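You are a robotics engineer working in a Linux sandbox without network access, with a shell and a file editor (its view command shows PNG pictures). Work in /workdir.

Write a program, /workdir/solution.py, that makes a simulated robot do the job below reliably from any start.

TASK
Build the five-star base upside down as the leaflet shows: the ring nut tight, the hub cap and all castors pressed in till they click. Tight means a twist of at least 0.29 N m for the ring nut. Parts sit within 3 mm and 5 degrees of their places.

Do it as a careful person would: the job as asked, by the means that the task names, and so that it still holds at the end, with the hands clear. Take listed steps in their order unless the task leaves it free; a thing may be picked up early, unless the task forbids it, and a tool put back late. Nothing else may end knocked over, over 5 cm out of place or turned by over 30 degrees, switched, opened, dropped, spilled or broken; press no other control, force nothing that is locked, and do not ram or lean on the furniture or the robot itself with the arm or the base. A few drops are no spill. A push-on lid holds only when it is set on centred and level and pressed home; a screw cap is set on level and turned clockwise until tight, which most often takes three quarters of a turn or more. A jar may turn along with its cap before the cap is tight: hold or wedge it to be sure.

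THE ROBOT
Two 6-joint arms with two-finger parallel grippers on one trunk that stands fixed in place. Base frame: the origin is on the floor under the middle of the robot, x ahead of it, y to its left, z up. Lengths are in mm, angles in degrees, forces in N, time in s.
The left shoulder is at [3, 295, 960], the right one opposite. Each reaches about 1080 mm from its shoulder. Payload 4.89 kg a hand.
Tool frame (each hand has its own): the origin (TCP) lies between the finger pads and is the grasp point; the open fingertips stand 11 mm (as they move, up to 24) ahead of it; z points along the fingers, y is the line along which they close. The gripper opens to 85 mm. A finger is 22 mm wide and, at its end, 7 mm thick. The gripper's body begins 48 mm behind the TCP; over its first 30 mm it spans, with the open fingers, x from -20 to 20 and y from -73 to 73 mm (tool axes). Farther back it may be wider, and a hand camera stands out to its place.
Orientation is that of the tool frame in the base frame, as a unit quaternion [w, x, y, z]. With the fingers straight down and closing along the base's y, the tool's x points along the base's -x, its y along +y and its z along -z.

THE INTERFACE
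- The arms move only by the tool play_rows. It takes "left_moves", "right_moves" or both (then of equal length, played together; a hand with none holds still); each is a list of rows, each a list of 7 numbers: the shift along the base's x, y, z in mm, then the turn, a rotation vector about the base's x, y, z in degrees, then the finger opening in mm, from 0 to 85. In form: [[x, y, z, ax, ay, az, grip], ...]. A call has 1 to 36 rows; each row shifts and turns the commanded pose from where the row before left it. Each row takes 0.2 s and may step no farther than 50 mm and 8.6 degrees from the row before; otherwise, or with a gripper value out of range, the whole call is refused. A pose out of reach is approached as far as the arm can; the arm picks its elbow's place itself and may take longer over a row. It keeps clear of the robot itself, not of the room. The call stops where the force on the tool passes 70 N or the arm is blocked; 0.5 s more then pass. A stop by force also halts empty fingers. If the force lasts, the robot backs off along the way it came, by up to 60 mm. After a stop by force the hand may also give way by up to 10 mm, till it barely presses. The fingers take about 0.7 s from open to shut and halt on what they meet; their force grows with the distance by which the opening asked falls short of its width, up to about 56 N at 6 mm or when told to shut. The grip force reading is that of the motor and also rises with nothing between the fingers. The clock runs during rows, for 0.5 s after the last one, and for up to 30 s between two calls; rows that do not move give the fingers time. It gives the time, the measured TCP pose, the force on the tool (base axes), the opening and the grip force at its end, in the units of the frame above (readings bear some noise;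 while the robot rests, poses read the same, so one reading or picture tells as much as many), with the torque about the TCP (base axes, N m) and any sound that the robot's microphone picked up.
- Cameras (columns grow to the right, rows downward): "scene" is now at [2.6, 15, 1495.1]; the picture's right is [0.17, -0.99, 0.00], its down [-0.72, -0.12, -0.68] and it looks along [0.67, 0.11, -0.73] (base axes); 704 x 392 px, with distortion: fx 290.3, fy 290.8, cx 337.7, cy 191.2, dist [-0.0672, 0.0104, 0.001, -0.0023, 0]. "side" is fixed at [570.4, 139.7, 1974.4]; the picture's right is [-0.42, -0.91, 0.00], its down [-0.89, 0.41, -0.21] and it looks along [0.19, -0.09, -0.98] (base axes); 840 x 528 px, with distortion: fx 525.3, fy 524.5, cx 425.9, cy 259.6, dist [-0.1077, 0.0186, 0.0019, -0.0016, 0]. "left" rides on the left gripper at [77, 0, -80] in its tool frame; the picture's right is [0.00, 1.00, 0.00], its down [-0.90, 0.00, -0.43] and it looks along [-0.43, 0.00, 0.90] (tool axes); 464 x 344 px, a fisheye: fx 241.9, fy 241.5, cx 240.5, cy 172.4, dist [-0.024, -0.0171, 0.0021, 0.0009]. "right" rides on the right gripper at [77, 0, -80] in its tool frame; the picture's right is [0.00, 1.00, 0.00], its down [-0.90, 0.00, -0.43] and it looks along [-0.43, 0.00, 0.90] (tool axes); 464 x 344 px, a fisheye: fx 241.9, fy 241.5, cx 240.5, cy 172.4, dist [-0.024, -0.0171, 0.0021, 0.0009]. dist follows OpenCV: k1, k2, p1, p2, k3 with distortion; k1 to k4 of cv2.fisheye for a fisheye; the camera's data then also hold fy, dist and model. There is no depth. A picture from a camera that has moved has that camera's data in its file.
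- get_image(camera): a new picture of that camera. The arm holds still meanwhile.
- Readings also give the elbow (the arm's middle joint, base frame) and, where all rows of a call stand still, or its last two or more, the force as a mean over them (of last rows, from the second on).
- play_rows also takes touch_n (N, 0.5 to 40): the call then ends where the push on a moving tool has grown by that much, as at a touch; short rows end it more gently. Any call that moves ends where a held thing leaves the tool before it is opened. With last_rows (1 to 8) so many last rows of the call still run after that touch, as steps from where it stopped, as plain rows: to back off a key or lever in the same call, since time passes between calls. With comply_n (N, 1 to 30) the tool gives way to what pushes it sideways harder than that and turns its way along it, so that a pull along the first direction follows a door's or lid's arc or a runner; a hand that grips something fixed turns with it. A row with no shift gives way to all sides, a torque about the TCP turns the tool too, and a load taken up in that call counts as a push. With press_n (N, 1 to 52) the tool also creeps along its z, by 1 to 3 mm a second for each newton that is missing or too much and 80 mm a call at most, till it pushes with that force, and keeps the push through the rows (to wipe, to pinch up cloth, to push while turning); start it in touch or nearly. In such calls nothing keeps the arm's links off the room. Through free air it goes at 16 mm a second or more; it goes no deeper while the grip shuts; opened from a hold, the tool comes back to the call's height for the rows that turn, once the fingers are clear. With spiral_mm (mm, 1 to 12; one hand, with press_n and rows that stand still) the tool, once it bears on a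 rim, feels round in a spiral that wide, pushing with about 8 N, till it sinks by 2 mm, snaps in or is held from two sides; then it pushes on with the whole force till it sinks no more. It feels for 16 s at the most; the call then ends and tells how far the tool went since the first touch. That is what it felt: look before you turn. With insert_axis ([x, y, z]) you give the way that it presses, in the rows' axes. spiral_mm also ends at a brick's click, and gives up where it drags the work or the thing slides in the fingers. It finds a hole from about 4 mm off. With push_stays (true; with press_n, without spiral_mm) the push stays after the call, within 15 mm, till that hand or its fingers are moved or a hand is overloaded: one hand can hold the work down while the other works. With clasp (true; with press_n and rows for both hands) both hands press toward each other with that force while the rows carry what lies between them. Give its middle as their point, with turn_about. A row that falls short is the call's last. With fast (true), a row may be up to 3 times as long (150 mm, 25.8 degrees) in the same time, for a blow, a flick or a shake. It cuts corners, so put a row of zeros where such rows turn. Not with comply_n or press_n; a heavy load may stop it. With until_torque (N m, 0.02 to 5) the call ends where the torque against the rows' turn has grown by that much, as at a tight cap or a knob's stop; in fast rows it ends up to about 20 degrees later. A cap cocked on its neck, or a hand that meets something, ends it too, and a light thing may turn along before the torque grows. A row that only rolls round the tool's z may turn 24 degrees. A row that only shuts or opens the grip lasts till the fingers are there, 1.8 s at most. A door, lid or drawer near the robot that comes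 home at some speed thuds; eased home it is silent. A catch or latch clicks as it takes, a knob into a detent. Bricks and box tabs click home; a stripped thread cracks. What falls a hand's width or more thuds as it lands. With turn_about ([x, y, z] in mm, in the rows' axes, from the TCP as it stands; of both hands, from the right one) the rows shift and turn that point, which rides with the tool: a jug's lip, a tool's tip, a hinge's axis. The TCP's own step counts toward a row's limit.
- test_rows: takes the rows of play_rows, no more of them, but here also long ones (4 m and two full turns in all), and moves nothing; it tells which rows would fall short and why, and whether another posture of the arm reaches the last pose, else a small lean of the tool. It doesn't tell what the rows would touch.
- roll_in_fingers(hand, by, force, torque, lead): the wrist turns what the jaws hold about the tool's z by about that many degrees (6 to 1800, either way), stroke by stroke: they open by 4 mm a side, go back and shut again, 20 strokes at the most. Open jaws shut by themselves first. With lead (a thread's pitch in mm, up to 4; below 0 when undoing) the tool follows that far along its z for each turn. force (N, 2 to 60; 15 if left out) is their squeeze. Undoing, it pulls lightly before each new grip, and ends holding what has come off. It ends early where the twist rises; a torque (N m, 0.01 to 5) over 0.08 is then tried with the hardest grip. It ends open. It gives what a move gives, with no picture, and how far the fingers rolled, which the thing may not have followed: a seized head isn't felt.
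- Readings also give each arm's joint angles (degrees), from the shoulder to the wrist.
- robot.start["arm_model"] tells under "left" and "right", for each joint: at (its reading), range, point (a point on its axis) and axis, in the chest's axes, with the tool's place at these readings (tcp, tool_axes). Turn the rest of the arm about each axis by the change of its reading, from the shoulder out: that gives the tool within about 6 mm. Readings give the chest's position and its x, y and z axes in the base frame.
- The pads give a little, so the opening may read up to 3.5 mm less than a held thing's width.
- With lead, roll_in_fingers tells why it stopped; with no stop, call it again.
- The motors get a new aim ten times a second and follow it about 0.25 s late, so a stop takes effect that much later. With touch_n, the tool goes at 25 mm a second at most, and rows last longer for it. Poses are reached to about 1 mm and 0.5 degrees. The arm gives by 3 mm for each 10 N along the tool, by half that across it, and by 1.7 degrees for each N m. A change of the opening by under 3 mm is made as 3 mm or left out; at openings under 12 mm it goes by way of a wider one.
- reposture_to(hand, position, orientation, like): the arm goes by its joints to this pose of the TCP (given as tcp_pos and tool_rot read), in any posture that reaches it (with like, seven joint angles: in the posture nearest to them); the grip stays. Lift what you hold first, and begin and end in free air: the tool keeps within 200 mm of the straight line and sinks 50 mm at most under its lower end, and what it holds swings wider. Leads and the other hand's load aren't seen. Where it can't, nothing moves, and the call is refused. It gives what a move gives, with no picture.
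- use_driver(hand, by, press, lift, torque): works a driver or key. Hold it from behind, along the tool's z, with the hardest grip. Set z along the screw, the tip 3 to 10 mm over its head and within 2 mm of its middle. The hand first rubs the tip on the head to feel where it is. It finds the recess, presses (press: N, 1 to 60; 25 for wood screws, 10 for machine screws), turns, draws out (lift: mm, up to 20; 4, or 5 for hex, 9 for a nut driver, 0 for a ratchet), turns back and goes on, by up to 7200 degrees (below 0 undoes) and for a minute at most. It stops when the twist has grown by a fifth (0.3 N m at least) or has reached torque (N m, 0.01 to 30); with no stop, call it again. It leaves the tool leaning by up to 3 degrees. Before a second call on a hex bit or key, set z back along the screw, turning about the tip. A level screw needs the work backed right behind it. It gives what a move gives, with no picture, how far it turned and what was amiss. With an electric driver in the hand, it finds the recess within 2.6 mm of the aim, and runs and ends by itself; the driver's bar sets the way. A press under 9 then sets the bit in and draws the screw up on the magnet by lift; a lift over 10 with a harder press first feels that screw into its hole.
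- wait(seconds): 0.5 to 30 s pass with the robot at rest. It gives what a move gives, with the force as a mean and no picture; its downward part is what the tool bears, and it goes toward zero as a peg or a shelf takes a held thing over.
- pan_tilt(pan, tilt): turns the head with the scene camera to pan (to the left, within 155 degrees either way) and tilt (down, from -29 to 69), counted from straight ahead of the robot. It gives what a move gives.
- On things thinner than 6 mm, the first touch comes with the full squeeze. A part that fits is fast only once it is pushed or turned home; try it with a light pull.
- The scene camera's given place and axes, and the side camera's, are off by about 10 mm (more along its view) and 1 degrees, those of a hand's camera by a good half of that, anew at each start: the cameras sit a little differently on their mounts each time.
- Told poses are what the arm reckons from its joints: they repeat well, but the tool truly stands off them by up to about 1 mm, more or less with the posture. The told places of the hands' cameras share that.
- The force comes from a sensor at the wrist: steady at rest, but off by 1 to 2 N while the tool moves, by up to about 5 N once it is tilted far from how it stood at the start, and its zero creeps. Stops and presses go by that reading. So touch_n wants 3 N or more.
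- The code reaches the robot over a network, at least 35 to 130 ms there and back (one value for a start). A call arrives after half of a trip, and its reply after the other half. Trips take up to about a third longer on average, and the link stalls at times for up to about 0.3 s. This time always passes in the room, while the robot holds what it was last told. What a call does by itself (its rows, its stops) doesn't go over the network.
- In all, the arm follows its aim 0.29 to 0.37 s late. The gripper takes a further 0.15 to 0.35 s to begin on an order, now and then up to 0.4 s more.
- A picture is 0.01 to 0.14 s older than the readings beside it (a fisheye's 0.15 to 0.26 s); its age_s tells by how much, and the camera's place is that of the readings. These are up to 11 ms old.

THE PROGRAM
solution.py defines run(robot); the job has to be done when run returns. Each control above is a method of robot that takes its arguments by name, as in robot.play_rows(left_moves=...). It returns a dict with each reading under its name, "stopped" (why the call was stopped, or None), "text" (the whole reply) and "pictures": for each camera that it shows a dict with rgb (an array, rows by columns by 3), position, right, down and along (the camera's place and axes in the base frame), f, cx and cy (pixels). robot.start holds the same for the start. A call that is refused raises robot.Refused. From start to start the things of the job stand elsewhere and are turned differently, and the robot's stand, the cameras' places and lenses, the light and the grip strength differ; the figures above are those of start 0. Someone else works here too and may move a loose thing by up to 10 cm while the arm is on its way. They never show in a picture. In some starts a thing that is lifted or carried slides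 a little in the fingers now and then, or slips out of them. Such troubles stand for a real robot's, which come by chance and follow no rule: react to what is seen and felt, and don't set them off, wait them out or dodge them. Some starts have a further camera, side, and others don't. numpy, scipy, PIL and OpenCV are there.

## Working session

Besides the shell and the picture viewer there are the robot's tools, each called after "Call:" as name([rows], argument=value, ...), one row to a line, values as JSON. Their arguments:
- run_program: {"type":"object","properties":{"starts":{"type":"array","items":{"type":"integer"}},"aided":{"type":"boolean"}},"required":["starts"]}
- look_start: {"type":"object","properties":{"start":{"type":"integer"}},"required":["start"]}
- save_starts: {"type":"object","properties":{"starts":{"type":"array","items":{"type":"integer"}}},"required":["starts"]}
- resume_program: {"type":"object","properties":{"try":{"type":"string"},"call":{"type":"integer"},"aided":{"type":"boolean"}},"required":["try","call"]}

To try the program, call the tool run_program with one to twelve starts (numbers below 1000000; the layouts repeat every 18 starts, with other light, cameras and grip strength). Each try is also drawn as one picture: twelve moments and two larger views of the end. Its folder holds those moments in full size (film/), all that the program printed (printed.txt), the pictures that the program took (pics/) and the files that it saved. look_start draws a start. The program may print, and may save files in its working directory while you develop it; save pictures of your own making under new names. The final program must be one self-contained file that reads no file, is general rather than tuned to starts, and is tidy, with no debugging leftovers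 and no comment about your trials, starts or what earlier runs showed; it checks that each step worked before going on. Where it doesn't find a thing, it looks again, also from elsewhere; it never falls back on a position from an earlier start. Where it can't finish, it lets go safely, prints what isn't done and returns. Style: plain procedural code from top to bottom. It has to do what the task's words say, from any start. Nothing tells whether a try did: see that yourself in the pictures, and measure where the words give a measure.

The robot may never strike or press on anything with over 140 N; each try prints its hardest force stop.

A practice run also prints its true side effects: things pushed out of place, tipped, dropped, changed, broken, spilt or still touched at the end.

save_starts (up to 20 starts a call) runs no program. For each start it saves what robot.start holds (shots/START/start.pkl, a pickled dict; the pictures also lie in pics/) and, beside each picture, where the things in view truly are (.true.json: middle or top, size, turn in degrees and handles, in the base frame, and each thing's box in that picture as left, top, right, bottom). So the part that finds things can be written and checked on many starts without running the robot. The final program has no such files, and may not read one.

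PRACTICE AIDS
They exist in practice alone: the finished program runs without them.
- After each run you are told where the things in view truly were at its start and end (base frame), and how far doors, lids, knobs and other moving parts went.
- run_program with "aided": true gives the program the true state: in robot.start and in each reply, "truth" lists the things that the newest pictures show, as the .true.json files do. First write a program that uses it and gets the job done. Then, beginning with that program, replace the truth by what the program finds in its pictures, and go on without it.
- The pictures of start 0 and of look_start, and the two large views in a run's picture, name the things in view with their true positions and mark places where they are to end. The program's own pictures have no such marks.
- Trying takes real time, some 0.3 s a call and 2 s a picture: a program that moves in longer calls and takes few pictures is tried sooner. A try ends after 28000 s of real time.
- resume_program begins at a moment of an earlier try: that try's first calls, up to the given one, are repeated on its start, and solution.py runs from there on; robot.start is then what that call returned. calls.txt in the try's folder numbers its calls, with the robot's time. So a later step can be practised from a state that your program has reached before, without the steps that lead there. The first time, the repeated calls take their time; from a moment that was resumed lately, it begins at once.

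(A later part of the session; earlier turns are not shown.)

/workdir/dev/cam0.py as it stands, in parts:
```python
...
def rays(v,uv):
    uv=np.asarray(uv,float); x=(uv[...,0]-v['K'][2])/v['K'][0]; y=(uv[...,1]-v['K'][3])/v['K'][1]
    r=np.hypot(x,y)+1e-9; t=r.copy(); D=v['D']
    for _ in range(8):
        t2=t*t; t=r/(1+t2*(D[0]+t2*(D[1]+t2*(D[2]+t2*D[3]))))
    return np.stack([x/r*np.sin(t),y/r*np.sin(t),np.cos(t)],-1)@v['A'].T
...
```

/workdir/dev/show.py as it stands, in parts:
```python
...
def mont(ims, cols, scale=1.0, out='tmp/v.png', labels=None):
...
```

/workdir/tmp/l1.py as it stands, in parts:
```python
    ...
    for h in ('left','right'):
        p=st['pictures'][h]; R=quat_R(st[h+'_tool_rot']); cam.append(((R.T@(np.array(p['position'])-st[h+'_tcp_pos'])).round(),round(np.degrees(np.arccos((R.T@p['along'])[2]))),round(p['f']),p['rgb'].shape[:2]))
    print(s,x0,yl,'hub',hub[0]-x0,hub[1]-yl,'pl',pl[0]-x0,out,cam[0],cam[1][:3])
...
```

View /workdir/tmp/v.png

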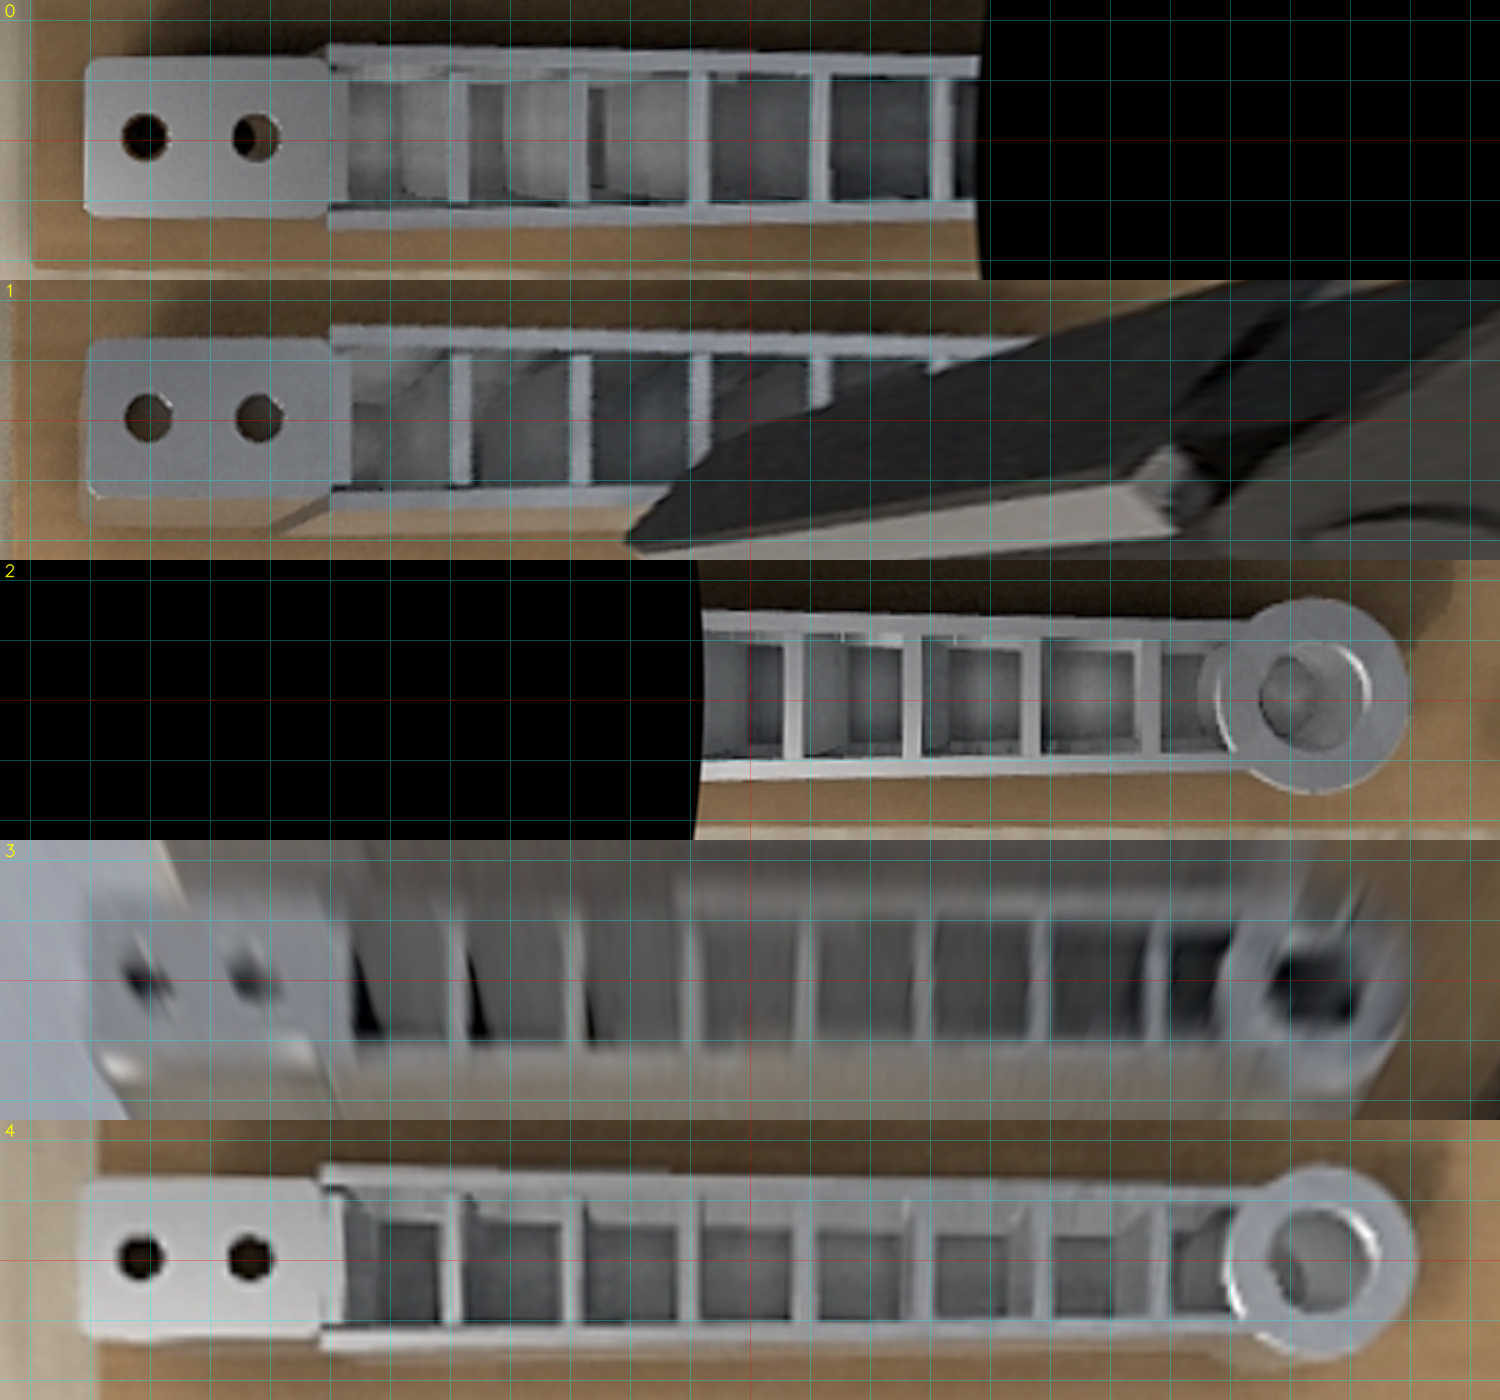

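```bash
mkdir -p /workdir/src; cd /workdir; cat > src/a_geometry.py <<'E'
"""Builds the five-star base upside down, in the order of the leaflet.

Every part is a small model of convex prisms. The hand cameras find the parts by these models,
and the same models keep the hands clear. Lengths are in mm, angles in degrees, forces in N.
"""
from types import SimpleNamespace as Record

import cv2
import numpy as np

# ---------------------------------------------------------------------------------- geometry

X, Y, Z = np.eye(3)


def turn(axis, degrees):
    """The rotation matrix about an axis."""
    return cv2.Rodrigues(np.radians(degrees) * np.asarray(axis, float))[0]


def turn_vector(rotation):
    """The rotation vector of a rotation matrix, in degrees."""
    return np.degrees(cv2.Rodrigues(np.ascontiguousarray(rotation))[0].ravel())


def swing(start, end):
    """The smallest rotation that takes one unit vector to another."""
    axis = np.cross(start, end)
    return turn(unit(axis), np.degrees(np.arctan2(length(axis), np.dot(start, end))))


def frame(place=(0, 0, 0), rotation=np.eye(3)):
    pose = np.eye(4)
    pose[:3, :3], pose[:3, 3] = rotation, place
    return pose


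def inverse(pose):
    return frame(-pose[:3, :3].T @ pose[:3, 3], pose[:3, :3].T)


def shifted(pose, shift):
    return frame(pose[:3, 3] + shift, pose[:3, :3])


def apply(pose, points):
    return points @ pose[:3, :3].T + pose[:3, 3]


def length(vectors):
    return np.sqrt(np.sum(np.square(vectors), axis=-1))


def unit(vectors):
    return vectors / (length(vectors)[..., None] + 1e-12)


def angle_between(one, other):
    return np.degrees(np.arccos(np.clip(np.dot(one, other), -1, 1)))


def heading(vector):
    return np.degrees(np.arctan2(vector[1], vector[0]))


def wrapped(angle, period=360):
    return (angle + period / 2) % period - period / 2


# ------------------------------------------------------------------------------------ models

# How each paint may look: least and most brightness, and warmth of colour (the table has 1).
TABLE, BOARD, BLACK, GREY, ALLOY, MIRROR, POCKET, HOLE, WHITE, ORANGE, HAND = range(11)
LOOKS = np.array([(0.6, 1.0, 1), (0.35, 0.55, 1.2), (0.05, 0.3, 0), (0.35, 0.8, 0),
                  (0.45, 1.3, 0), (0.1, 1.3, np.nan), (0.2, 0.44, 0), (0, 0.04, np.nan),
                  (1.01, 1.4, 0.3), (0.32, 0.7, 3), (0.05, 0.7, 0)])


def prism(outline, low, high, paint, sides=None, pose=np.eye(4)):
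    """A convex outline (anticlockwise) drawn out from low to high along the pose's z."""
    outline = np.asarray(outline, float)
    count = len(outline)
    lower, upper = (np.c_[outline, np.full(count, z)] for z in (low, high))
    normals = np.r_[unit(np.cross(np.roll(lower, -1, 0) - lower, Z)), [-Z, Z]] @ pose[:3, :3].T
    lower, upper = apply(pose, lower), apply(pose, upper)
    edges = []
    for i in range(count):
        j = (i + 1) % count
        edges.append((upper[i], upper[j], normals[i], normals[-1]))
        if high - low > 0.5:
            edges.append((lower[i], lower[j], normals[i], normals[-2]))
            edges.append((lower[j], upper[j], normals[i], normals[j]))
    samples = []
    for start, end, one, other in edges:
        pieces = max(1, round(length(end - start) / 3.5))
        samples += [(start + (end - start) * (k + 0.5) / pieces, unit(end - start), one, other)
                    for k in range(pieces)]
    return Record(normals=normals, offsets=np.sum(normals * np.r_[lower, lower[:1], upper[:1]], 1),
                  paints=[paint if sides is None else sides] * count + [paint] * 2,
                  samples=np.array(samples), corners=np.r_[lower, upper])


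def circle(radius, x=0, y=0):
    count = 2 * int(np.clip(3.6 * np.sqrt(radius), 5, 30))
    angles = np.arange(count) * 2 * np.pi / count
    radius *= 1 + (np.pi / count) ** 2 / 3
    return np.c_[x + radius * np.cos(angles), y + radius * np.sin(angles)]


def taper(start, end, half_start, half_end):
    return [(start, -half_start), (end, -half_end), (end, half_end), (start, half_start)]


def box(x0, x1, y0, y1):
    return [(x0, y0), (x1, y0), (x1, y1), (x0, y1)]


def mark(outline, height, paint, pose=np.eye(4)):
    """A flat patch on a face: the mouth of a hole or of a pocket."""
    return prism(outline, height - 0.1, height + 0.1, paint, pose=pose)


def solid(*prisms):
    corners = np.concatenate([p.corners for p in prisms])
    middle = (corners.min(0) + corners.max(0)) / 2
    samples = np.concatenate([p.samples for p in prisms])
    skin = samples[np.unique(np.round(samples[:, 0] / 9), axis=0, return_index=True)[1], 0]
    return Record(normals=np.concatenate([p.normals for p in prisms]).astype(np.float32),
                  offsets=np.concatenate([p.offsets for p in prisms]).astype(np.float32),
                  paints=np.concatenate([p.paints for p in prisms]),
                  firsts=np.cumsum([0] + [len(p.paints) for p in prisms[:-1]]),
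                  samples=samples, corners=corners, skin=skin, middle=middle,
                  radius=length(corners - middle).max())


def rail(x):
    """Half the width of a leg's beam, x from its first hole."""
    return 15.3 - (x - 30) * 0.018


STAR = [turn(Z, 72 * k) for k in range(5)]
FLIP = frame(rotation=turn(X, 180))
AXLE = frame(rotation=turn(X, -90))
HOOD = [(27 * np.cos(a), 27 * np.sin(a)) for a in np.radians(np.linspace(45, 210, 16))]

# Each part has z up as it sits in the finished base, and its origin on its axis.
SHAPES = {
    "hub": solid(prism(circle(62), 0, 5, BLACK), prism(circle(17.6), 5, 50, BLACK),
                 prism(circle(17.8), 50, 74, ALLOY), mark(circle(12), 74, HOLE),
                 *[prism(circle(3.2, *(spoke @ X * radius)[:2]), 5, 20.5, ALLOY, MIRROR)
                   for spoke in STAR for radius in (35, 53)]),
    "leg": solid(prism(taper(-10, 30.5, 13, 13), 5, 30, ALLOY, MIRROR),
                 prism(taper(30.3, 186, rail(30), rail(186)), 0, 30, ALLOY, MIRROR),
                 prism(circle(16, 195), 0, 30, ALLOY, MIRROR), mark(circle(8.5, 195), 30, POCKET),
                 mark(circle(3.8), 30, HOLE), mark(circle(3.8, 18), 30, HOLE),
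                 *[mark(taper(x, min(x + 16.5, 179), rail(x) - 3.5, rail(x + 16) - 3.5), 30, POCKET)
                   for x in 33.5 + 19.5 * np.arange(8)]),
    "plate": solid(prism(circle(60), 0, 4, BLACK), prism(circle(25.5), 4, 18, BLACK),
                   mark(circle(18.3), 18, MIRROR)),
    "nut": solid(prism(circle(28), 0, 18, ORANGE), mark(circle(18.2), 18, MIRROR),
                 mark(circle(18.2), 0, MIRROR, FLIP)),
    "cap": solid(prism(circle(11.5), 0, 10, BLACK), prism(circle(19), 10, 22, BLACK)),
    "bush": solid(prism(circle(8), 0, 20, WHITE), prism(circle(12), 20, 27, WHITE),
                  mark(circle(5.5), 27, HOLE), mark(circle(5.5), 0, HOLE, FLIP)),
    "castor": solid(prism(circle(25), 6, 21, GREY, pose=AXLE),
                    prism(circle(25), -21, -6, GREY, pose=AXLE),
                    mark(circle(18.7), 21, BLACK, AXLE), mark(circle(18.7), 21, BLACK, FLIP @ AXLE),
                    prism(circle(23), -6, 6, BLACK, pose=AXLE),
                    prism(HOOD, -20, 20, BLACK, pose=AXLE),
                    prism(circle(8, 20), -34, 0, BLACK), prism(circle(5, 20), -57, -34, ALLOY)),
}


def thing(kind, pose, shape=None):
    return Record(kind=kind, pose=pose, shape=shape or SHAPES[kind], fitted=False)


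def middle(item):
    return apply(item.pose, item.shape.middle)


def cast(items, eye, rays):
    """Distance, paint and surface normal where each unit ray from the eye first meets a thing."""
    far, paint, normal = np.full(len(rays), np.inf), np.full(len(rays), TABLE), 0 * rays + Z
    for item in items:
        shape, towards = item.shape, middle(item) - eye
        near = np.flatnonzero(towards @ towards - (rays @ towards) ** 2 < shape.radius ** 2)
        if not len(near):
            continue
        slope = (rays[near] @ item.pose[:3, :3]).astype(np.float32) @ shape.normals.T
        room = shape.offsets - shape.normals @ apply(inverse(item.pose), eye).astype(np.float32)
        reach = room / np.where(slope == 0, np.float32(1e-9), slope)
        entries = np.where(slope < 0, reach, -np.inf)
        enter = np.maximum.reduceat(entries, shape.firsts, axis=1)
        leave = np.minimum.reduceat(np.where(slope < 0, np.inf, reach), shape.firsts, axis=1)
        enter = np.where((enter < leave) & (enter > 0), enter, np.inf).min(1)
        hit = enter < far[near]
        face = np.argmax(entries[hit] == enter[hit, None], axis=1)
        near = near[hit]
        far[near], paint[near] = enter[hit], shape.paints[face]
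        normal[near] = shape.normals[face] @ item.pose[:3, :3].T
    return far, paint, normal


def gaps(items, points, limit=30):
    """How far each point lies outside the things, up to the limit."""
    gap = np.full(len(points), float(limit))
    for item in items:
        shape = item.shape
        near = np.flatnonzero(length(points - middle(item)) < shape.radius + limit)
        if len(near):
            local = apply(inverse(item.pose), points[near]).astype(np.float32)
            outside = np.maximum.reduceat(local @ shape.normals.T - shape.offsets, shape.firsts, 1)
            gap[near] = np.minimum(gap[near], outside.min(1))
    return gap


def fingertip(opening):
    """How far the fingertips stand ahead of the TCP."""
    return np.sqrt(57.15 ** 2 - (opening / 2 - 5.1) ** 2) - 32.2


def hand_shape(opening, made={}):
    """The fingers, their links and the gripper's body in the tool frame."""
    opening = round(opening)
    if opening not in made:
        half, tip = opening / 2, fingertip(opening)
        parts = [prism(circle(38), -150, -62, HAND)]
        for side in (1, -1):
            pose = frame(rotation=np.array([side * Y, Z, side * X]).T)
            pad = [(half, tip), (half, tip - 38), (half + 13, tip - 38), (half + 7.5, tip)]
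            link = [(half + 6, tip - 33), (half + 1, tip - 46), (5, -75), (48, -85),
                    (half + 32, tip - 57), (half + 18, tip - 36)]
            parts += [prism(pad, -11, 11, HAND, pose=pose), prism(link, -19, 19, HAND, pose=pose)]
        made[opening] = solid(*parts)
    return made[opening]


E
cat > src/b_vision.py <<'E'
# ------------------------------------------------------------------------------------ seeing

HANDS = ("left", "right")
MOUNT = {hand: np.eye(4) for hand in HANDS}     # each camera's true place in its told frame
WOOD = {}                                       # the table's colour as each camera sees it


def new_view(hand, picture, tool, opening):
    axes = np.array([picture["right"], picture["down"], picture["along"]], float).T
    left, _, right = np.linalg.svd(axes)
    return Record(hand=hand, told=frame(picture["position"], left @ right), maps=None,
                  rgb=np.asarray(picture["rgb"]), bend=np.array(picture["dist"], float),
                  focus=np.array([picture["f"], picture["fy"]]),
                  centre=np.array([picture["cx"], picture["cy"]]),
                  gripper=thing("hand", tool, hand_shape(opening)))


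def camera(view):
    return view.told @ MOUNT[view.hand]


def project(view, points):
    """The pixels of points in a fisheye picture."""
    local = apply(inverse(camera(view)), points)
    aside = length(local[..., :2]) + 1e-9
    angle = np.minimum(np.arctan2(aside, local[..., 2]), 1.3)
    bent = angle * (1 + angle ** 2 * np.polyval(view.bend[::-1], angle ** 2))
    return local[..., :2] * (bent / aside)[..., None] * view.focus + view.centre


def in_picture(view, pixels):
    size = np.array(view.rgb.shape[1::-1])
    return (np.all((pixels > 5) & (pixels < size - 6), axis=-1)
            & (length((pixels - view.centre) / view.focus) < 0.95))


def sample(image, pixels):
    return cv2.remap(image, pixels.astype(np.float32), None, cv2.INTER_LINEAR)


def learn_wood(views):
    """Takes the commonest light colour in the upper halves of the pictures for the table's."""
    for hand in HANDS:
        colours = np.concatenate([v.rgb[20:190:4, 60:400:4].reshape(-1, 3)
                                  for v in views if v.hand == hand]) + 1.0
        light = colours[colours.sum(1) > np.percentile(colours.sum(1), 70)]
        WOOD[hand] = np.median(light, axis=0)


def maps(view):
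    """Brightness and warmth for finding edges, and how much each pixel is like each paint."""
    if view.maps is None:
        rgb = cv2.GaussianBlur(view.rgb.astype(np.float32), (0, 0), 0.7)
        red, green, blue = cv2.split((rgb + 4) / (WOOD[view.hand] + 4).astype(np.float32))
        light = (red + green + blue) / 3
        warmth = np.log(red / blue)
        neutral = ramp(warmth, -0.1, -0.22) * ramp(warmth, -0.85, -0.65)
        dark = ramp(light, 0.42, 0.28) * ramp(warmth, 0.2, 0.0) * ramp(warmth, -0.85, -0.65)
        white = ramp(light, 0.85, 1.05) * ramp(warmth, -0.04, -0.12)
        likeness = [dark, neutral * (1 - dark), white, ramp(warmth, 1.0, 1.4)]
        view.maps = Record(edges=cv2.merge([light, red - 0.72 * blue]), paints=cv2.merge(likeness))
    return view.maps


def ramp(values, none, full):
    return np.clip((values - none) / (full - none), 0, 1).astype(np.float32)


def outline(view, item, others):
    """The thing's edges that the view should show, with the change of look across each."""
    eye = camera(view)[:3, 3]
    points, along, one, other = np.moveaxis(item.shape.samples, 1, 0)
    sight = points - apply(inverse(item.pose), eye)
    faces_one, faces_other = np.sum(one * sight, 1) < 0, np.sum(other * sight, 1) < 0
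    keep = (faces_one != faces_other) | (faces_one & (np.sum(one * other, 1) < 0.6))
    keep &= in_picture(view, project(view, apply(item.pose, points)))
    points, along = points[keep], along[keep]
    sight = apply(item.pose, points) - eye
    across = unit(np.cross(sight, along @ item.pose[:3, :3].T))
    step = across * length(sight)[:, None] * 1.2 / view.focus[0]
    scene = [item, view.gripper] + [o for o in others if o is not item]
    far, paint, normal = (np.split(found, 3) for found in
                          cast(scene, eye, unit(np.r_[sight, sight - step, sight + step])))
    before, after = LOOKS[paint[1]], LOOKS[paint[2]]
    lighter = 1.0 * (after[:, 0] > before[:, 1]) - (after[:, 1] < before[:, 0])
    warmer = np.nan_to_num(after[:, 2] - before[:, 2])
    warmer = np.sign(warmer) * (abs(warmer) > 0.5)
    keep = (far[0] > length(sight) - 1) & (paint[1] != HAND) & (paint[2] != HAND)
    keep &= (paint[1] != paint[2]) | (np.sum(normal[1] * normal[2], 1) < 0.6)
    weight = np.where((lighter != 0) | (warmer != 0), 1, 0.3)
    return Record(view=view, points=points[keep], along=along[keep], across=across[keep],
                  lighter=lighter[keep], warmer=warmer[keep], weight=weight[keep])


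def find_edges(line, pose, reach):
    """Looks across each expected edge for the picture's own, up to reach pixels away."""
    view, points = line.view, apply(pose, line.points)
    pixels = project(view, points)
    along = unit(project(view, points + 0.1 * line.along @ pose[:3, :3].T) - pixels)
    line.normal = along[:, ::-1] * (1, -1)
    side = np.sum((project(view, points + 0.1 * line.across) - pixels) * line.normal, 1)
    line.normal *= np.sign(side)[:, None]
    steps = np.arange(-reach - 1.5, reach + 1.51, 0.5)
    strip = pixels[:, None] + steps[:, None] * line.normal[:, None]
    profile = sum(sample(maps(view).edges, strip + k * along[:, None]) for k in (-1, 0, 1)) / 3
    rise, steps = profile[:, 4:] - profile[:, :-4], steps[2:-2]
    lighter = np.where(line.lighter[:, None] == 0, abs(rise[..., 0]),
                       np.maximum(rise[..., 0] * line.lighter[:, None], 0))
    strength = np.hypot(lighter, 2 * np.maximum(rise[..., 1] * line.warmer[:, None], 0))
    peaks = (strength[:, 1:-1] >= strength[:, :-2]) & (strength[:, 1:-1] > strength[:, 2:])
    merit = np.sqrt(strength[:, 1:-1]) * peaks * np.exp(-0.7 * (steps[1:-1] / reach) ** 2)
    rows, best = np.arange(len(points)), np.argmax(merit, axis=1) + 1
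    low, top, high = (strength[rows, best + k] for k in (-1, 0, 1))
    offset = steps[best] + np.clip(0.25 * (low - high) / np.minimum(low + high - 2 * top, -1e-6),
                                   -0.5, 0.5)
    line.found = pixels + offset[:, None] * line.normal
    line.trust = line.weight * ramp(top, 0.03, 0.12) * peaks.any(1)


def edge_errors(line, pose):
    """How many pixels each edge is off, and how that changes with a shift of its point."""
    points = apply(pose, line.points)
    pixels = project(line.view, points + np.r_[[0 * X], 0.1 * np.eye(3)][:, None])
    errors = np.sum((pixels - line.found) * line.normal, axis=-1)
    return errors[0], (errors[1:] - errors[0]).T / 0.1, points


def fit(item, views, others, slack, axes=np.eye(3), reaches=(6, 4, 2.5, 2), calibrate=None):
    """Moves the thing till its edges lie on those of the pictures; gives the share that match.

    slack is how far it is likely to be off along and about the axes (three mm, three degrees).
    With calibrate, that hand's camera is moved on its mount as well.
    """
    spread = np.r_[slack, [8, 8, 8, 1.5, 1.5, 1.5] if calibrate else []]
    moved, score = np.zeros(len(spread)), 0
    for reach in reaches:
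        lines = [line for line in (outline(v, item, others) for v in views) if len(line.points)]
        if sum(line.weight.sum() for line in lines) < 10:
            return 0
        for line in lines:
            find_edges(line, item.pose, reach)
        trust = np.concatenate([line.trust for line in lines])
        for _ in range(4):
            errors, slopes, pivot = [], [], middle(item)
            for line in lines:
                error, slope, points = edge_errors(line, item.pose)
                blocks = [slope @ axes, np.radians(np.cross(points - pivot, slope)) @ axes]
                if calibrate:
                    eye = camera(line.view)
                    blocks += [-slope @ eye[:3, :3],
                               -np.radians(np.cross(points - eye[:3, 3], slope)) @ eye[:3, :3]]
                errors.append(error)
                slopes.append(np.hstack(blocks))
            errors, slopes = np.concatenate(errors), np.concatenate(slopes)
            weighted = slopes.T * trust / (1 + (errors / (0.3 * reach)) ** 2) / 4
            step = -np.linalg.solve(weighted @ slopes + np.diag(spread ** -2.0),
                                    weighted @ errors + moved / spread ** 2)
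            moved += step
            item.pose = (frame(pivot + axes @ step[:3], turn(axes @ step[3:6], 1))
                         @ frame(-pivot) @ item.pose)
            if calibrate:
                MOUNT[calibrate] = MOUNT[calibrate] @ frame(step[6:9], turn(step[9:], 1))
        score = trust @ ramp(abs(errors), 1.6, 0.8) / sum(line.weight.sum() for line in lines)
    return score


E
cat > dev/off.py <<'E'
import os; os.environ["OMP_NUM_THREADS"]=os.environ["OPENBLAS_NUM_THREADS"]="1"
import glob,pickle,sys,time
for f in sorted(glob.glob('/workdir/src/[a-y]_*.py')): exec(compile(open(f).read(),f,'exec'))
sys.path.insert(0,'/workdir/dev')
from show import mont
from scipy.spatial.transform import Rotation as Rot
np.set_printoptions(suppress=True,linewidth=200,precision=2)
def qR(q): return Rot.from_quat([q[1],q[2],q[3],q[0]]).as_matrix()
def load(run):
    out=[]
    for name,h,r in pickle.load(open(glob.glob(f'/workdir/runs/{run}/shots.pkl')[0],'rb')):
        v=new_view(h,r['pictures'][h],frame(r[h+'_tcp_pos'],qR(r[h+'_tool_rot'])),r[h+'_gripper_width']); v.name=name; v.truth=r.get('truth',[]); out.append(v)
    return out
def overlay(v,items,others=(),zoom=3,crop=None,found=False,gam=0.75):
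    im=cv2.resize((255*(v.rgb/255.)**gam).astype(np.uint8),None,fx=zoom,fy=zoom,interpolation=cv2.INTER_CUBIC)
    for it in items:
        l=outline(v,it,list(others) or items)
        if not len(l.points): continue
        for p,w in zip(project(v,apply(it.pose,l.points)),l.weight):
            cv2.circle(im,tuple(int(x) for x in np.round((p+0.5)*zoom-0.5)),1,(255,0,0) if w==1 else (0,255,0),-1)
    if crop:
        c=(project(v,middle(items[0]))*zoom).astype(int); im=cv2.getRectSubPix(im,(crop,crop),(float(c[0]),float(c[1])))
    return im
def mountvec(h): return np.r_[MOUNT[h][:3,3],turn_vector(MOUNT[h][:3,:3])]
def say(it): return '%s %s z%s yaw %.1f'%(it.kind,middle(it).round(1),it.pose[:3,2].round(2),heading(it.pose[:3,0]))
E
cat > tmp/t1.py <<'E'
exec(open('dev/off.py').read())
V=load('005_start0'); learn_wood(V); print(WOOD)
for h in HANDS:
    hub=thing('hub',frame([852,80,740],turn(Z,12))); t=time.time()
    W=[v for v in V if v.name=='hub' and v.hand==h]
    s=fit(hub,W,[],[10,10,3,.5,.5,5],reaches=(12,8,5,3,2,2),calibrate=h); print(h,s,mountvec(h),say(hub),time.time()-t)
ims=[overlay(v,[hub],crop=460) for v in W[:4]]
for nm,it in (('L0',thing('plate',frame([950,617,749]))),('L1',thing('nut',frame([946,331,740]))),('L2',thing('cap',frame([922,453,749]))),('R3',thing('bush',frame([608,-295,740])))):
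    W=[v for v in V if v.name==nm]; t=time.time(); s=fit(it,W,[],[5,5,5,5,5,.01]); print(s,say(it),time.time()-t)
    ims+=[overlay(v,[it],crop=460,zoom=3 if nm=='L0' else 5) for v in W[1:3]]
mont(ims,4)
E
python3 tmp/t1.py
```

```text
{'left': array([182., 168., 147.]), 'right': array([178., 166., 146.])}
left 0.8074567080199042 [ 1.63 -2.75 10.73 -0.86  0.61  0.3 ] hub [851.6  80.9 778.4] z[-0.  0.  1.] yaw 11.6 0.5518660545349121
right 0 [0. 0. 0. 0. 0. 0.] hub [852.  80. 777.] z[0. 0. 1.] yaw 12.0 0.00018286705017089844
0.8940033384890208 plate [948.9 618.  758.8] z[0. 0. 1.] yaw -0.0 0.07082819938659668
0.6489980492660059 nut [946.5 331.1 749.2] z[0.01 0.   1.  ] yaw -0.0 0.05451059341430664
0.5523607374665531 cap [921.4 453.3 760.6] z[0.06 0.02 1.  ] yaw 0.0 0.0257570743560791
0.14459156280191365 bush [ 609.1 -295.   752.6] z[-0.02  0.03  1.  ] yaw 0.1 0.028728723526000977
```

View /workdir/tmp/v.png

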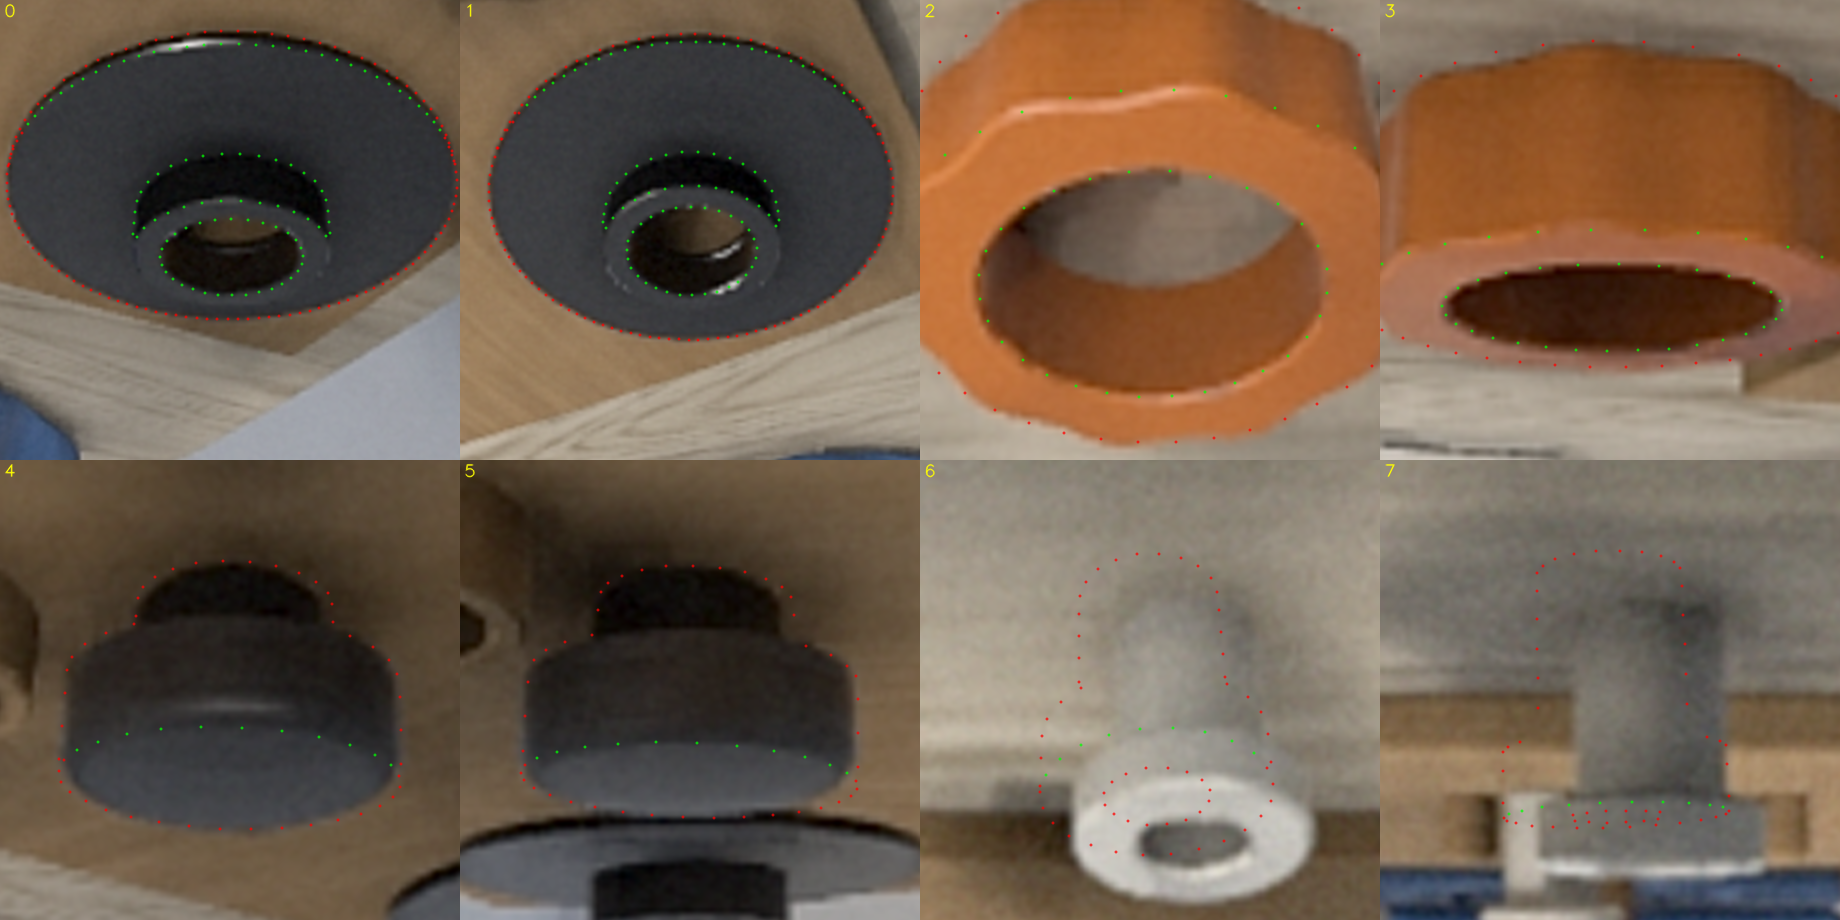

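```bash
cd /workdir; cat > dev/dims.py <<'E'
exec(open('/workdir/dev/off.py').read())
def refine(make,p,cases,iters=4,reach=2.5,prior=3.0):
    """cases: list of (item, views, slack, calibrate hand or None, others)"""
    names=list(p); x=np.array([p[n] for n in names],float); x0=x.copy()
    for it in range(iters):
        sh=make(**dict(zip(names,x))); D=[]
        for k in range(len(x)):
            y=x.copy(); y[k]+=1e-3; s2=make(**dict(zip(names,y)))
            D.append((s2.samples[:,0]-sh.samples[:,0])/1e-3 if len(s2.samples)==len(sh.samples) else 0*sh.samples[:,0])
        H=np.eye(len(x))/prior**2; g=(x-x0)/prior**2; sc=[]
        key={tuple(q):i for i,q in enumerate(sh.samples[:,0])}
        for item,views,slack,cal,others in cases:
            item.shape=sh; sc.append(fit(item,views,others,slack,reaches=(4,reach,2),calibrate=cal))
            Js=[];Jn=[];E=[];Wt=[]
            for v in views:
                l=outline(v,item,others)
                if not len(l.points): continue
                find_edges(l,item.pose,reach); e,s,pts=edge_errors(l,item.pose); idx=[key[tuple(q)] for q in l.points]
                Js.append(np.stack([np.sum(s*(d[idx]@item.pose[:3,:3].T),1) for d in D],1))
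                b=[s,np.radians(np.cross(pts-middle(item),s))]
                if cal: eye=camera(v); b+=[-s@eye[:3,:3],-np.radians(np.cross(pts-eye[:3,3],s))@eye[:3,:3]]
                Jn.append(np.hstack(b)); E.append(e); Wt.append(l.trust/(1+(e/0.8)**2))
            Js,Jn,E,Wt=map(np.concatenate,(Js,Jn,E,Wt)); sp=np.r_[slack,[8,8,8,1.5,1.5,1.5] if cal else []]
            A=(Js.T*Wt)@Js; B=(Js.T*Wt)@Jn; C=(Jn.T*Wt)@Jn+4*np.diag(sp**-2.); Ci=np.linalg.inv(C)
            H+=A-B@Ci@B.T; g+=(Js.T*Wt)@E
        x=x-np.linalg.solve(H,g)
        print('score',np.mean(sc).round(3),{n:round(float(a),2) for n,a in zip(names,x)})
    print('sd',{n:round(float(a),2) for n,a in zip(names,np.sqrt(np.diag(np.linalg.inv(H))))})
    return x
E
cat > tmp/t2.py <<'E'
exec(open('dev/dims.py').read())
def hubshape(R,h,r1,z1,r2,z2,rb,rp,zp,a,b):
    return solid(prism(circle(R), 0, h, BLACK), prism(circle(r1), h, z1, BLACK), prism(circle(r2), z1, z2, ALLOY), mark(circle(rb), z2, HOLE),
                 *[prism(circle(rp, *(spoke @ X * radius)[:2]), h, zp, ALLOY, MIRROR) for spoke in STAR for radius in (a, b)])
cases=[]
for s in range(12):
    V=load(f'007_start{s}'); learn_wood(V)
    t=[t for t in V[0].truth if 'hub' in t['name']] or [t for v in V for t in v.truth if 'hub' in t['name']]; t=t[0]
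    for h in HANDS:
        key=f'{h}{s}'; MOUNT[key]=np.eye(4); WOOD[key]=WOOD[h]
        W=[v for v in V if v.name=='hub' and v.hand==h]
        for v in W: v.hand=key
        hub=thing('hub',frame([*t['centre'][:2],740],turn(Z,t['yaw']+90)))
        sc=fit(hub,W,[],[10,10,3,.5,.5,5],reaches=(14,10,6,4,3,2,2),calibrate=key)
        print(s,h,round(sc,2),mountvec(key),(middle(hub)-t['centre']).round(1),round(wrapped(heading(hub.pose[:3,0])-t['yaw']-90),1),hub.pose[:2,2].round(3))
        if s%2==0: cases.append((hub,W,[10,10,3,.5,.5,5],key,[]))
refine(hubshape,dict(R=62,h=5,r1=17.6,z1=50,r2=17.8,z2=74,rb=12,rp=3.2,zp=20.5,a=35,b=53),cases,3)
mont([overlay(c[1][i],[c[0]],crop=620,zoom=4) for c in cases[:3] for i in (0,2)],3)
E
python3 tmp/t2.py
```

```text
0 left 0.77 [ 0.52 -3.14 10.66 -0.95  0.87  0.12] [-0.3  0.6  1.3] -0.0 [-0. -0.]
0 right 0.77 [-1.93 -3.6  -0.53  0.13 -0.44  0.18] [0.3 0.4 1.9] -1.0 [-0.  0.]
1 left 0.8 [ -3.07   3.09 -16.51   0.06   0.69  -0.3 ] [ 0.7 -0.2  0.8] 0.2 [-0. -0.]
1 right 0.76 [ 6.28 -4.34 -7.43 -1.23  1.14  0.21] [-0.1 -0.5  2.7] -0.3 [-0. -0.]
2 left 0.81 [-0.8   2.9  -1.23 -0.02 -0.02  0.53] [-0.4  0.4  0.3] -0.1 [-0. -0.]
2 right 0.77 [ 2.2  -0.3   7.15 -0.74  0.18 -0.39] [-0.   0.9  1.8] 0.2 [-0. -0.]
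3 left 0.81 [  0.48   3.99 -11.    -0.84   0.1   -0.51] [0.5 0.4 1.1] 0.0 [-0. -0.]
3 right 0.78 [-2.07  1.47 -5.68 -0.75 -0.34 -0.18] [-0.7  0.8  1.7] 0.4 [-0. -0.]
4 left 0.81 [-5.08 -1.8   1.33 -0.47 -0.13  0.2 ] [-0.5 -0.1  0.8] 0.2 [ 0. -0.]
4 right 0.77 [-6.14  2.34 -8.44 -0.68  0.08  0.25] [0.5 0.4 1.6] -0.0 [-0.  0.]
5 left 0.81 [ 2.1  -3.88 -8.7  -1.08 -0.4   0.03] [0.1 1.5 1.5] -0.2 [ 0. -0.]
5 right 0.75 [ -0.94  -6.83 -10.57  -0.42  -0.19   0.79] [ 0.1 -0.5  1.9] -0.5 [-0. -0.]
6 left 0.81 [ -6.04   5.79 -10.57  -0.32   0.33  -0.12] [-0.3 -1.2  1. ] -0.3 [-0.  0.]
6 right 0.78 [-2.9  -0.27  2.76 -0.67  0.29 -0.36] [-1.  -1.1  3. ] -0.5 [0. 0.]
7 left 0.81 [ 1.02  1.51 11.01  0.45  0.21 -0.14] [-0.7  0.2  0.3] -0.1 [ 0. -0.]
7 right 0.78 [ 5.17 -0.56  5.16 -0.25  0.83 -0.08] [0.3 0.2 2.4] 0.2 [-0.  0.]
8 left 0.78 [ 1.39 -3.93  7.71 -0.5   0.68 -0.51] [0.3 0.  0.1] 0.9 [-0. -0.]
8 right 0.79 [ 3.62  7.59 -5.96 -0.77  0.63 -0.21] [-0.9 -0.1  2.9] 0.5 [-0. -0.]
9 left 0.8 [-1.    3.63 -9.17 -0.84  0.15  0.25] [ 0.   0.1 -0.1] -1.0 [ 0. -0.]
9 right 0.76 [ 2.64 -1.81  2.6  -0.51  0.77  0.21] [ 0.5 -1.   1.2] -0.7 [0. 0.]
10 left 0.81 [-0.39  5.47  5.59 -0.8   0.01  0.27] [-0.5 -0.1  1. ] -0.3 [-0. -0.]
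10 right 0.79 [-1.78  3.65  0.29 -0.56  0.01 -0.52] [0.5 0.1 2. ] -0.8 [-0.  0.]
11 left 0.8 [-1.48 -4.36  0.9  -0.6   0.07  0.06] [-0.4  0.1  0.8] -0.5 [-0. -0.]
11 right 0.78 [ -7.8   -1.85 -16.03  -0.34  -0.57   0.06] [0.  0.1 0.8] -0.0 [-0. -0.]
score 0.788 {'R': 53.42, 'h': 3.19, 'r1': 14.74, 'z1': 42.32, 'r2': 14.77, 'z2': 62.74, 'rb': 10.03, 'rp': 2.74, 'zp': 16.72, 'a': 29.71, 'b': 45.22}
score 0.139 {'R': 56.72, 'h': 5.16, 'r1': 16.08, 'z1': 48.89, 'r2': 16.21, 'z2': 68.36, 'rb': 10.55, 'rp': 2.93, 'zp': 19.4, 'a': 32.1, 'b': 48.54}
score 0.755 {'R': 78.51, 'h': 6.11, 'r1': 21.89, 'z1': 64.91, 'r2': 21.96, 'z2': 93.45, 'rb': 14.65, 'rp': 4.05, 'zp': 25.8, 'a': 44.01, 'b': 66.79}
sd {'R': 0.3, 'h': 0.13, 'r1': 0.1, 'z1': 0.28, 'r2': 0.09, 'z2': 0.37, 'rb': 0.07, 'rp': 0.02, 'zp': 0.13, 'a': 0.17, 'b': 0.26}
```

View /workdir/tmp/v.png

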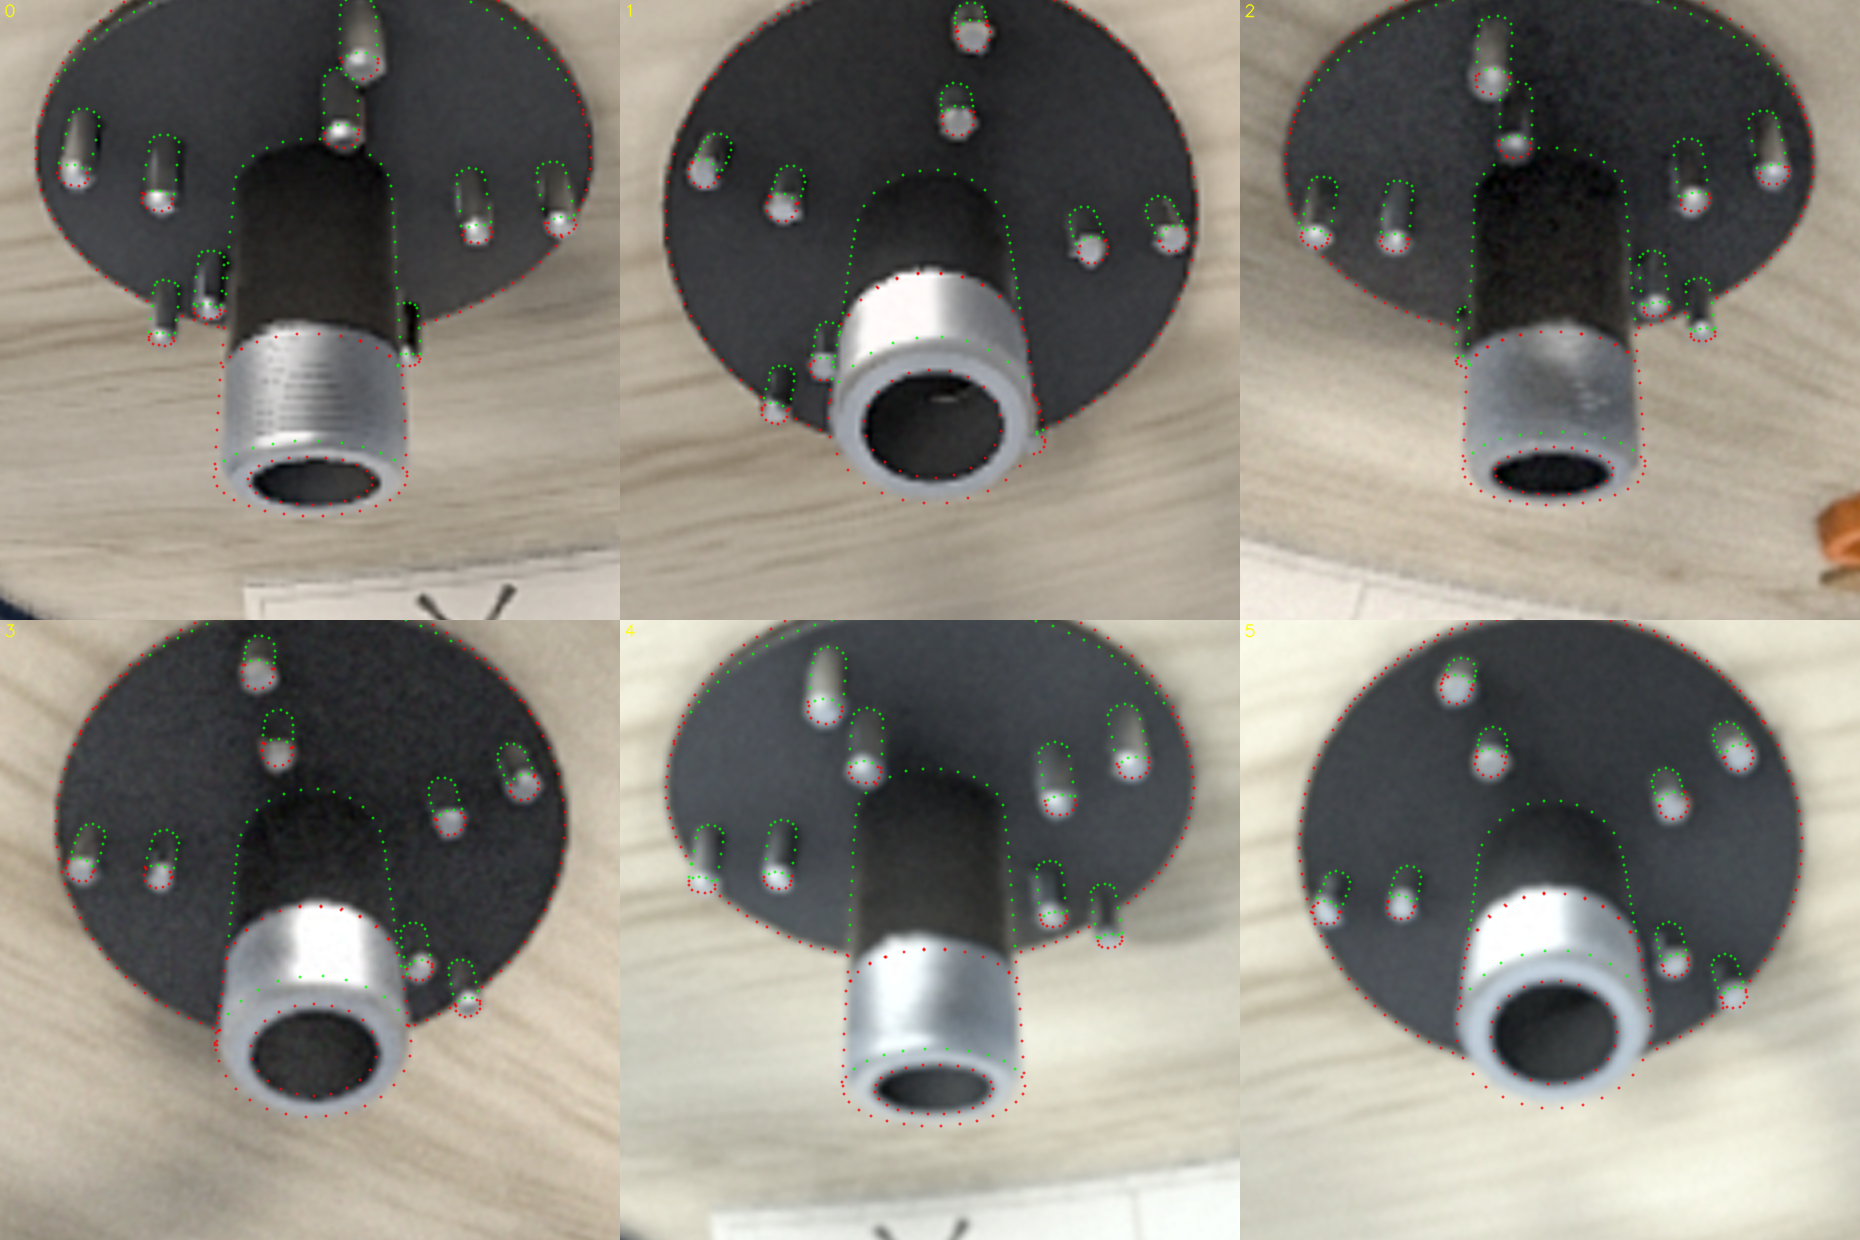

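```bash
cd /workdir; cat > tmp/t2.py <<'E'
exec(open('dev/dims.py').read())
def hubshape(h,r1,z1,r2,zc,rc,rb,rp,zp,a,b):
    return solid(prism(circle(62), 0, h, BLACK), prism(circle(r1), h, z1, BLACK), prism(circle(r2), z1, zc, ALLOY), mark(circle(rb), 74, HOLE),
                 *[prism(circle(rp, *(spoke @ X * radius)[:2]), h, zp, ALLOY, MIRROR) for spoke in STAR for radius in (a, b)])
cases=[]
for s in range(12):
    V=load(f'007_start{s}'); learn_wood(V)
    t=[t for t in V[0].truth if 'hub' in t['name']] or [t for v in V for t in v.truth if 'hub' in t['name']]; t=t[0]
    for h in HANDS:
        key=f'{h}{s}'; MOUNT[key]=np.eye(4); WOOD[key]=WOOD[h]
        W=[v for v in V if v.name=='hub' and v.hand==h]
        for v in W: v.hand=key
        hub=thing('hub',frame([*t['centre'][:2],740],turn(Z,t['yaw']+90)))
        sc=fit(hub,W,[],[10,10,.5,.3,.3,5],reaches=(14,10,6,4,3,2,2),calibrate=key)
        cases.append((hub,W,[10,10,3,.3,.3,5],key,[]))
refine(hubshape,dict(h=5,r1=17.6,z1=50,r2=17.8,zc=73.8,rc=16,rb=12,rp=3.2,zp=20.5,a=35,b=53),cases,4)
print([round(c[0].pose[2,3]-740,1) for c in cases])
E
python3 tmp/t2.py
```

```text
score 0.789 {'h': 4.61, 'r1': 17.17, 'z1': 49.92, 'r2': 17.21, 'zc': 72.79, 'rc': 16.0, 'rb': 11.72, 'rp': 3.18, 'zp': 20.17, 'a': 34.61, 'b': 52.65}
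score 0.839 {'h': 4.45, 'r1': 17.08, 'z1': 49.93, 'r2': 17.12, 'zc': 72.23, 'rc': 16.0, 'rb': 11.66, 'rp': 3.19, 'zp': 20.04, 'a': 34.48, 'b': 52.54}
score 0.846 {'h': 4.29, 'r1': 17.05, 'z1': 49.95, 'r2': 17.11, 'zc': 71.92, 'rc': 16.0, 'rb': 11.64, 'rp': 3.2, 'zp': 19.96, 'a': 34.42, 'b': 52.48}
score 0.846 {'h': 4.18, 'r1': 17.03, 'z1': 49.96, 'r2': 17.12, 'zc': 71.73, 'rc': 16.0, 'rb': 11.63, 'rp': 3.21, 'zp': 19.91, 'a': 34.4, 'b': 52.45}
sd {'h': 0.06, 'r1': 0.03, 'z1': 0.05, 'r2': 0.02, 'zc': 0.05, 'rc': 3.0, 'rb': 0.02, 'rp': 0.01, 'zp': 0.04, 'a': 0.02, 'b': 0.03}
[np.float64(1.8), np.float64(2.6), np.float64(1.6), np.float64(3.5), np.float64(1.0), np.float64(2.3), np.float64(1.9), np.float64(2.1), np.float64(1.5), np.float64(2.1), np.float64(2.4), np.float64(2.6), np.float64(1.9), np.float64(3.9), np.float64(0.8), np.float64(3.0), np.float64(0.4), np.float64(4.0), np.float64(0.5), np.float64(1.7), np.float64(1.5), np.float64(2.7), np.float64(1.5), np.float64(1.3)]
```

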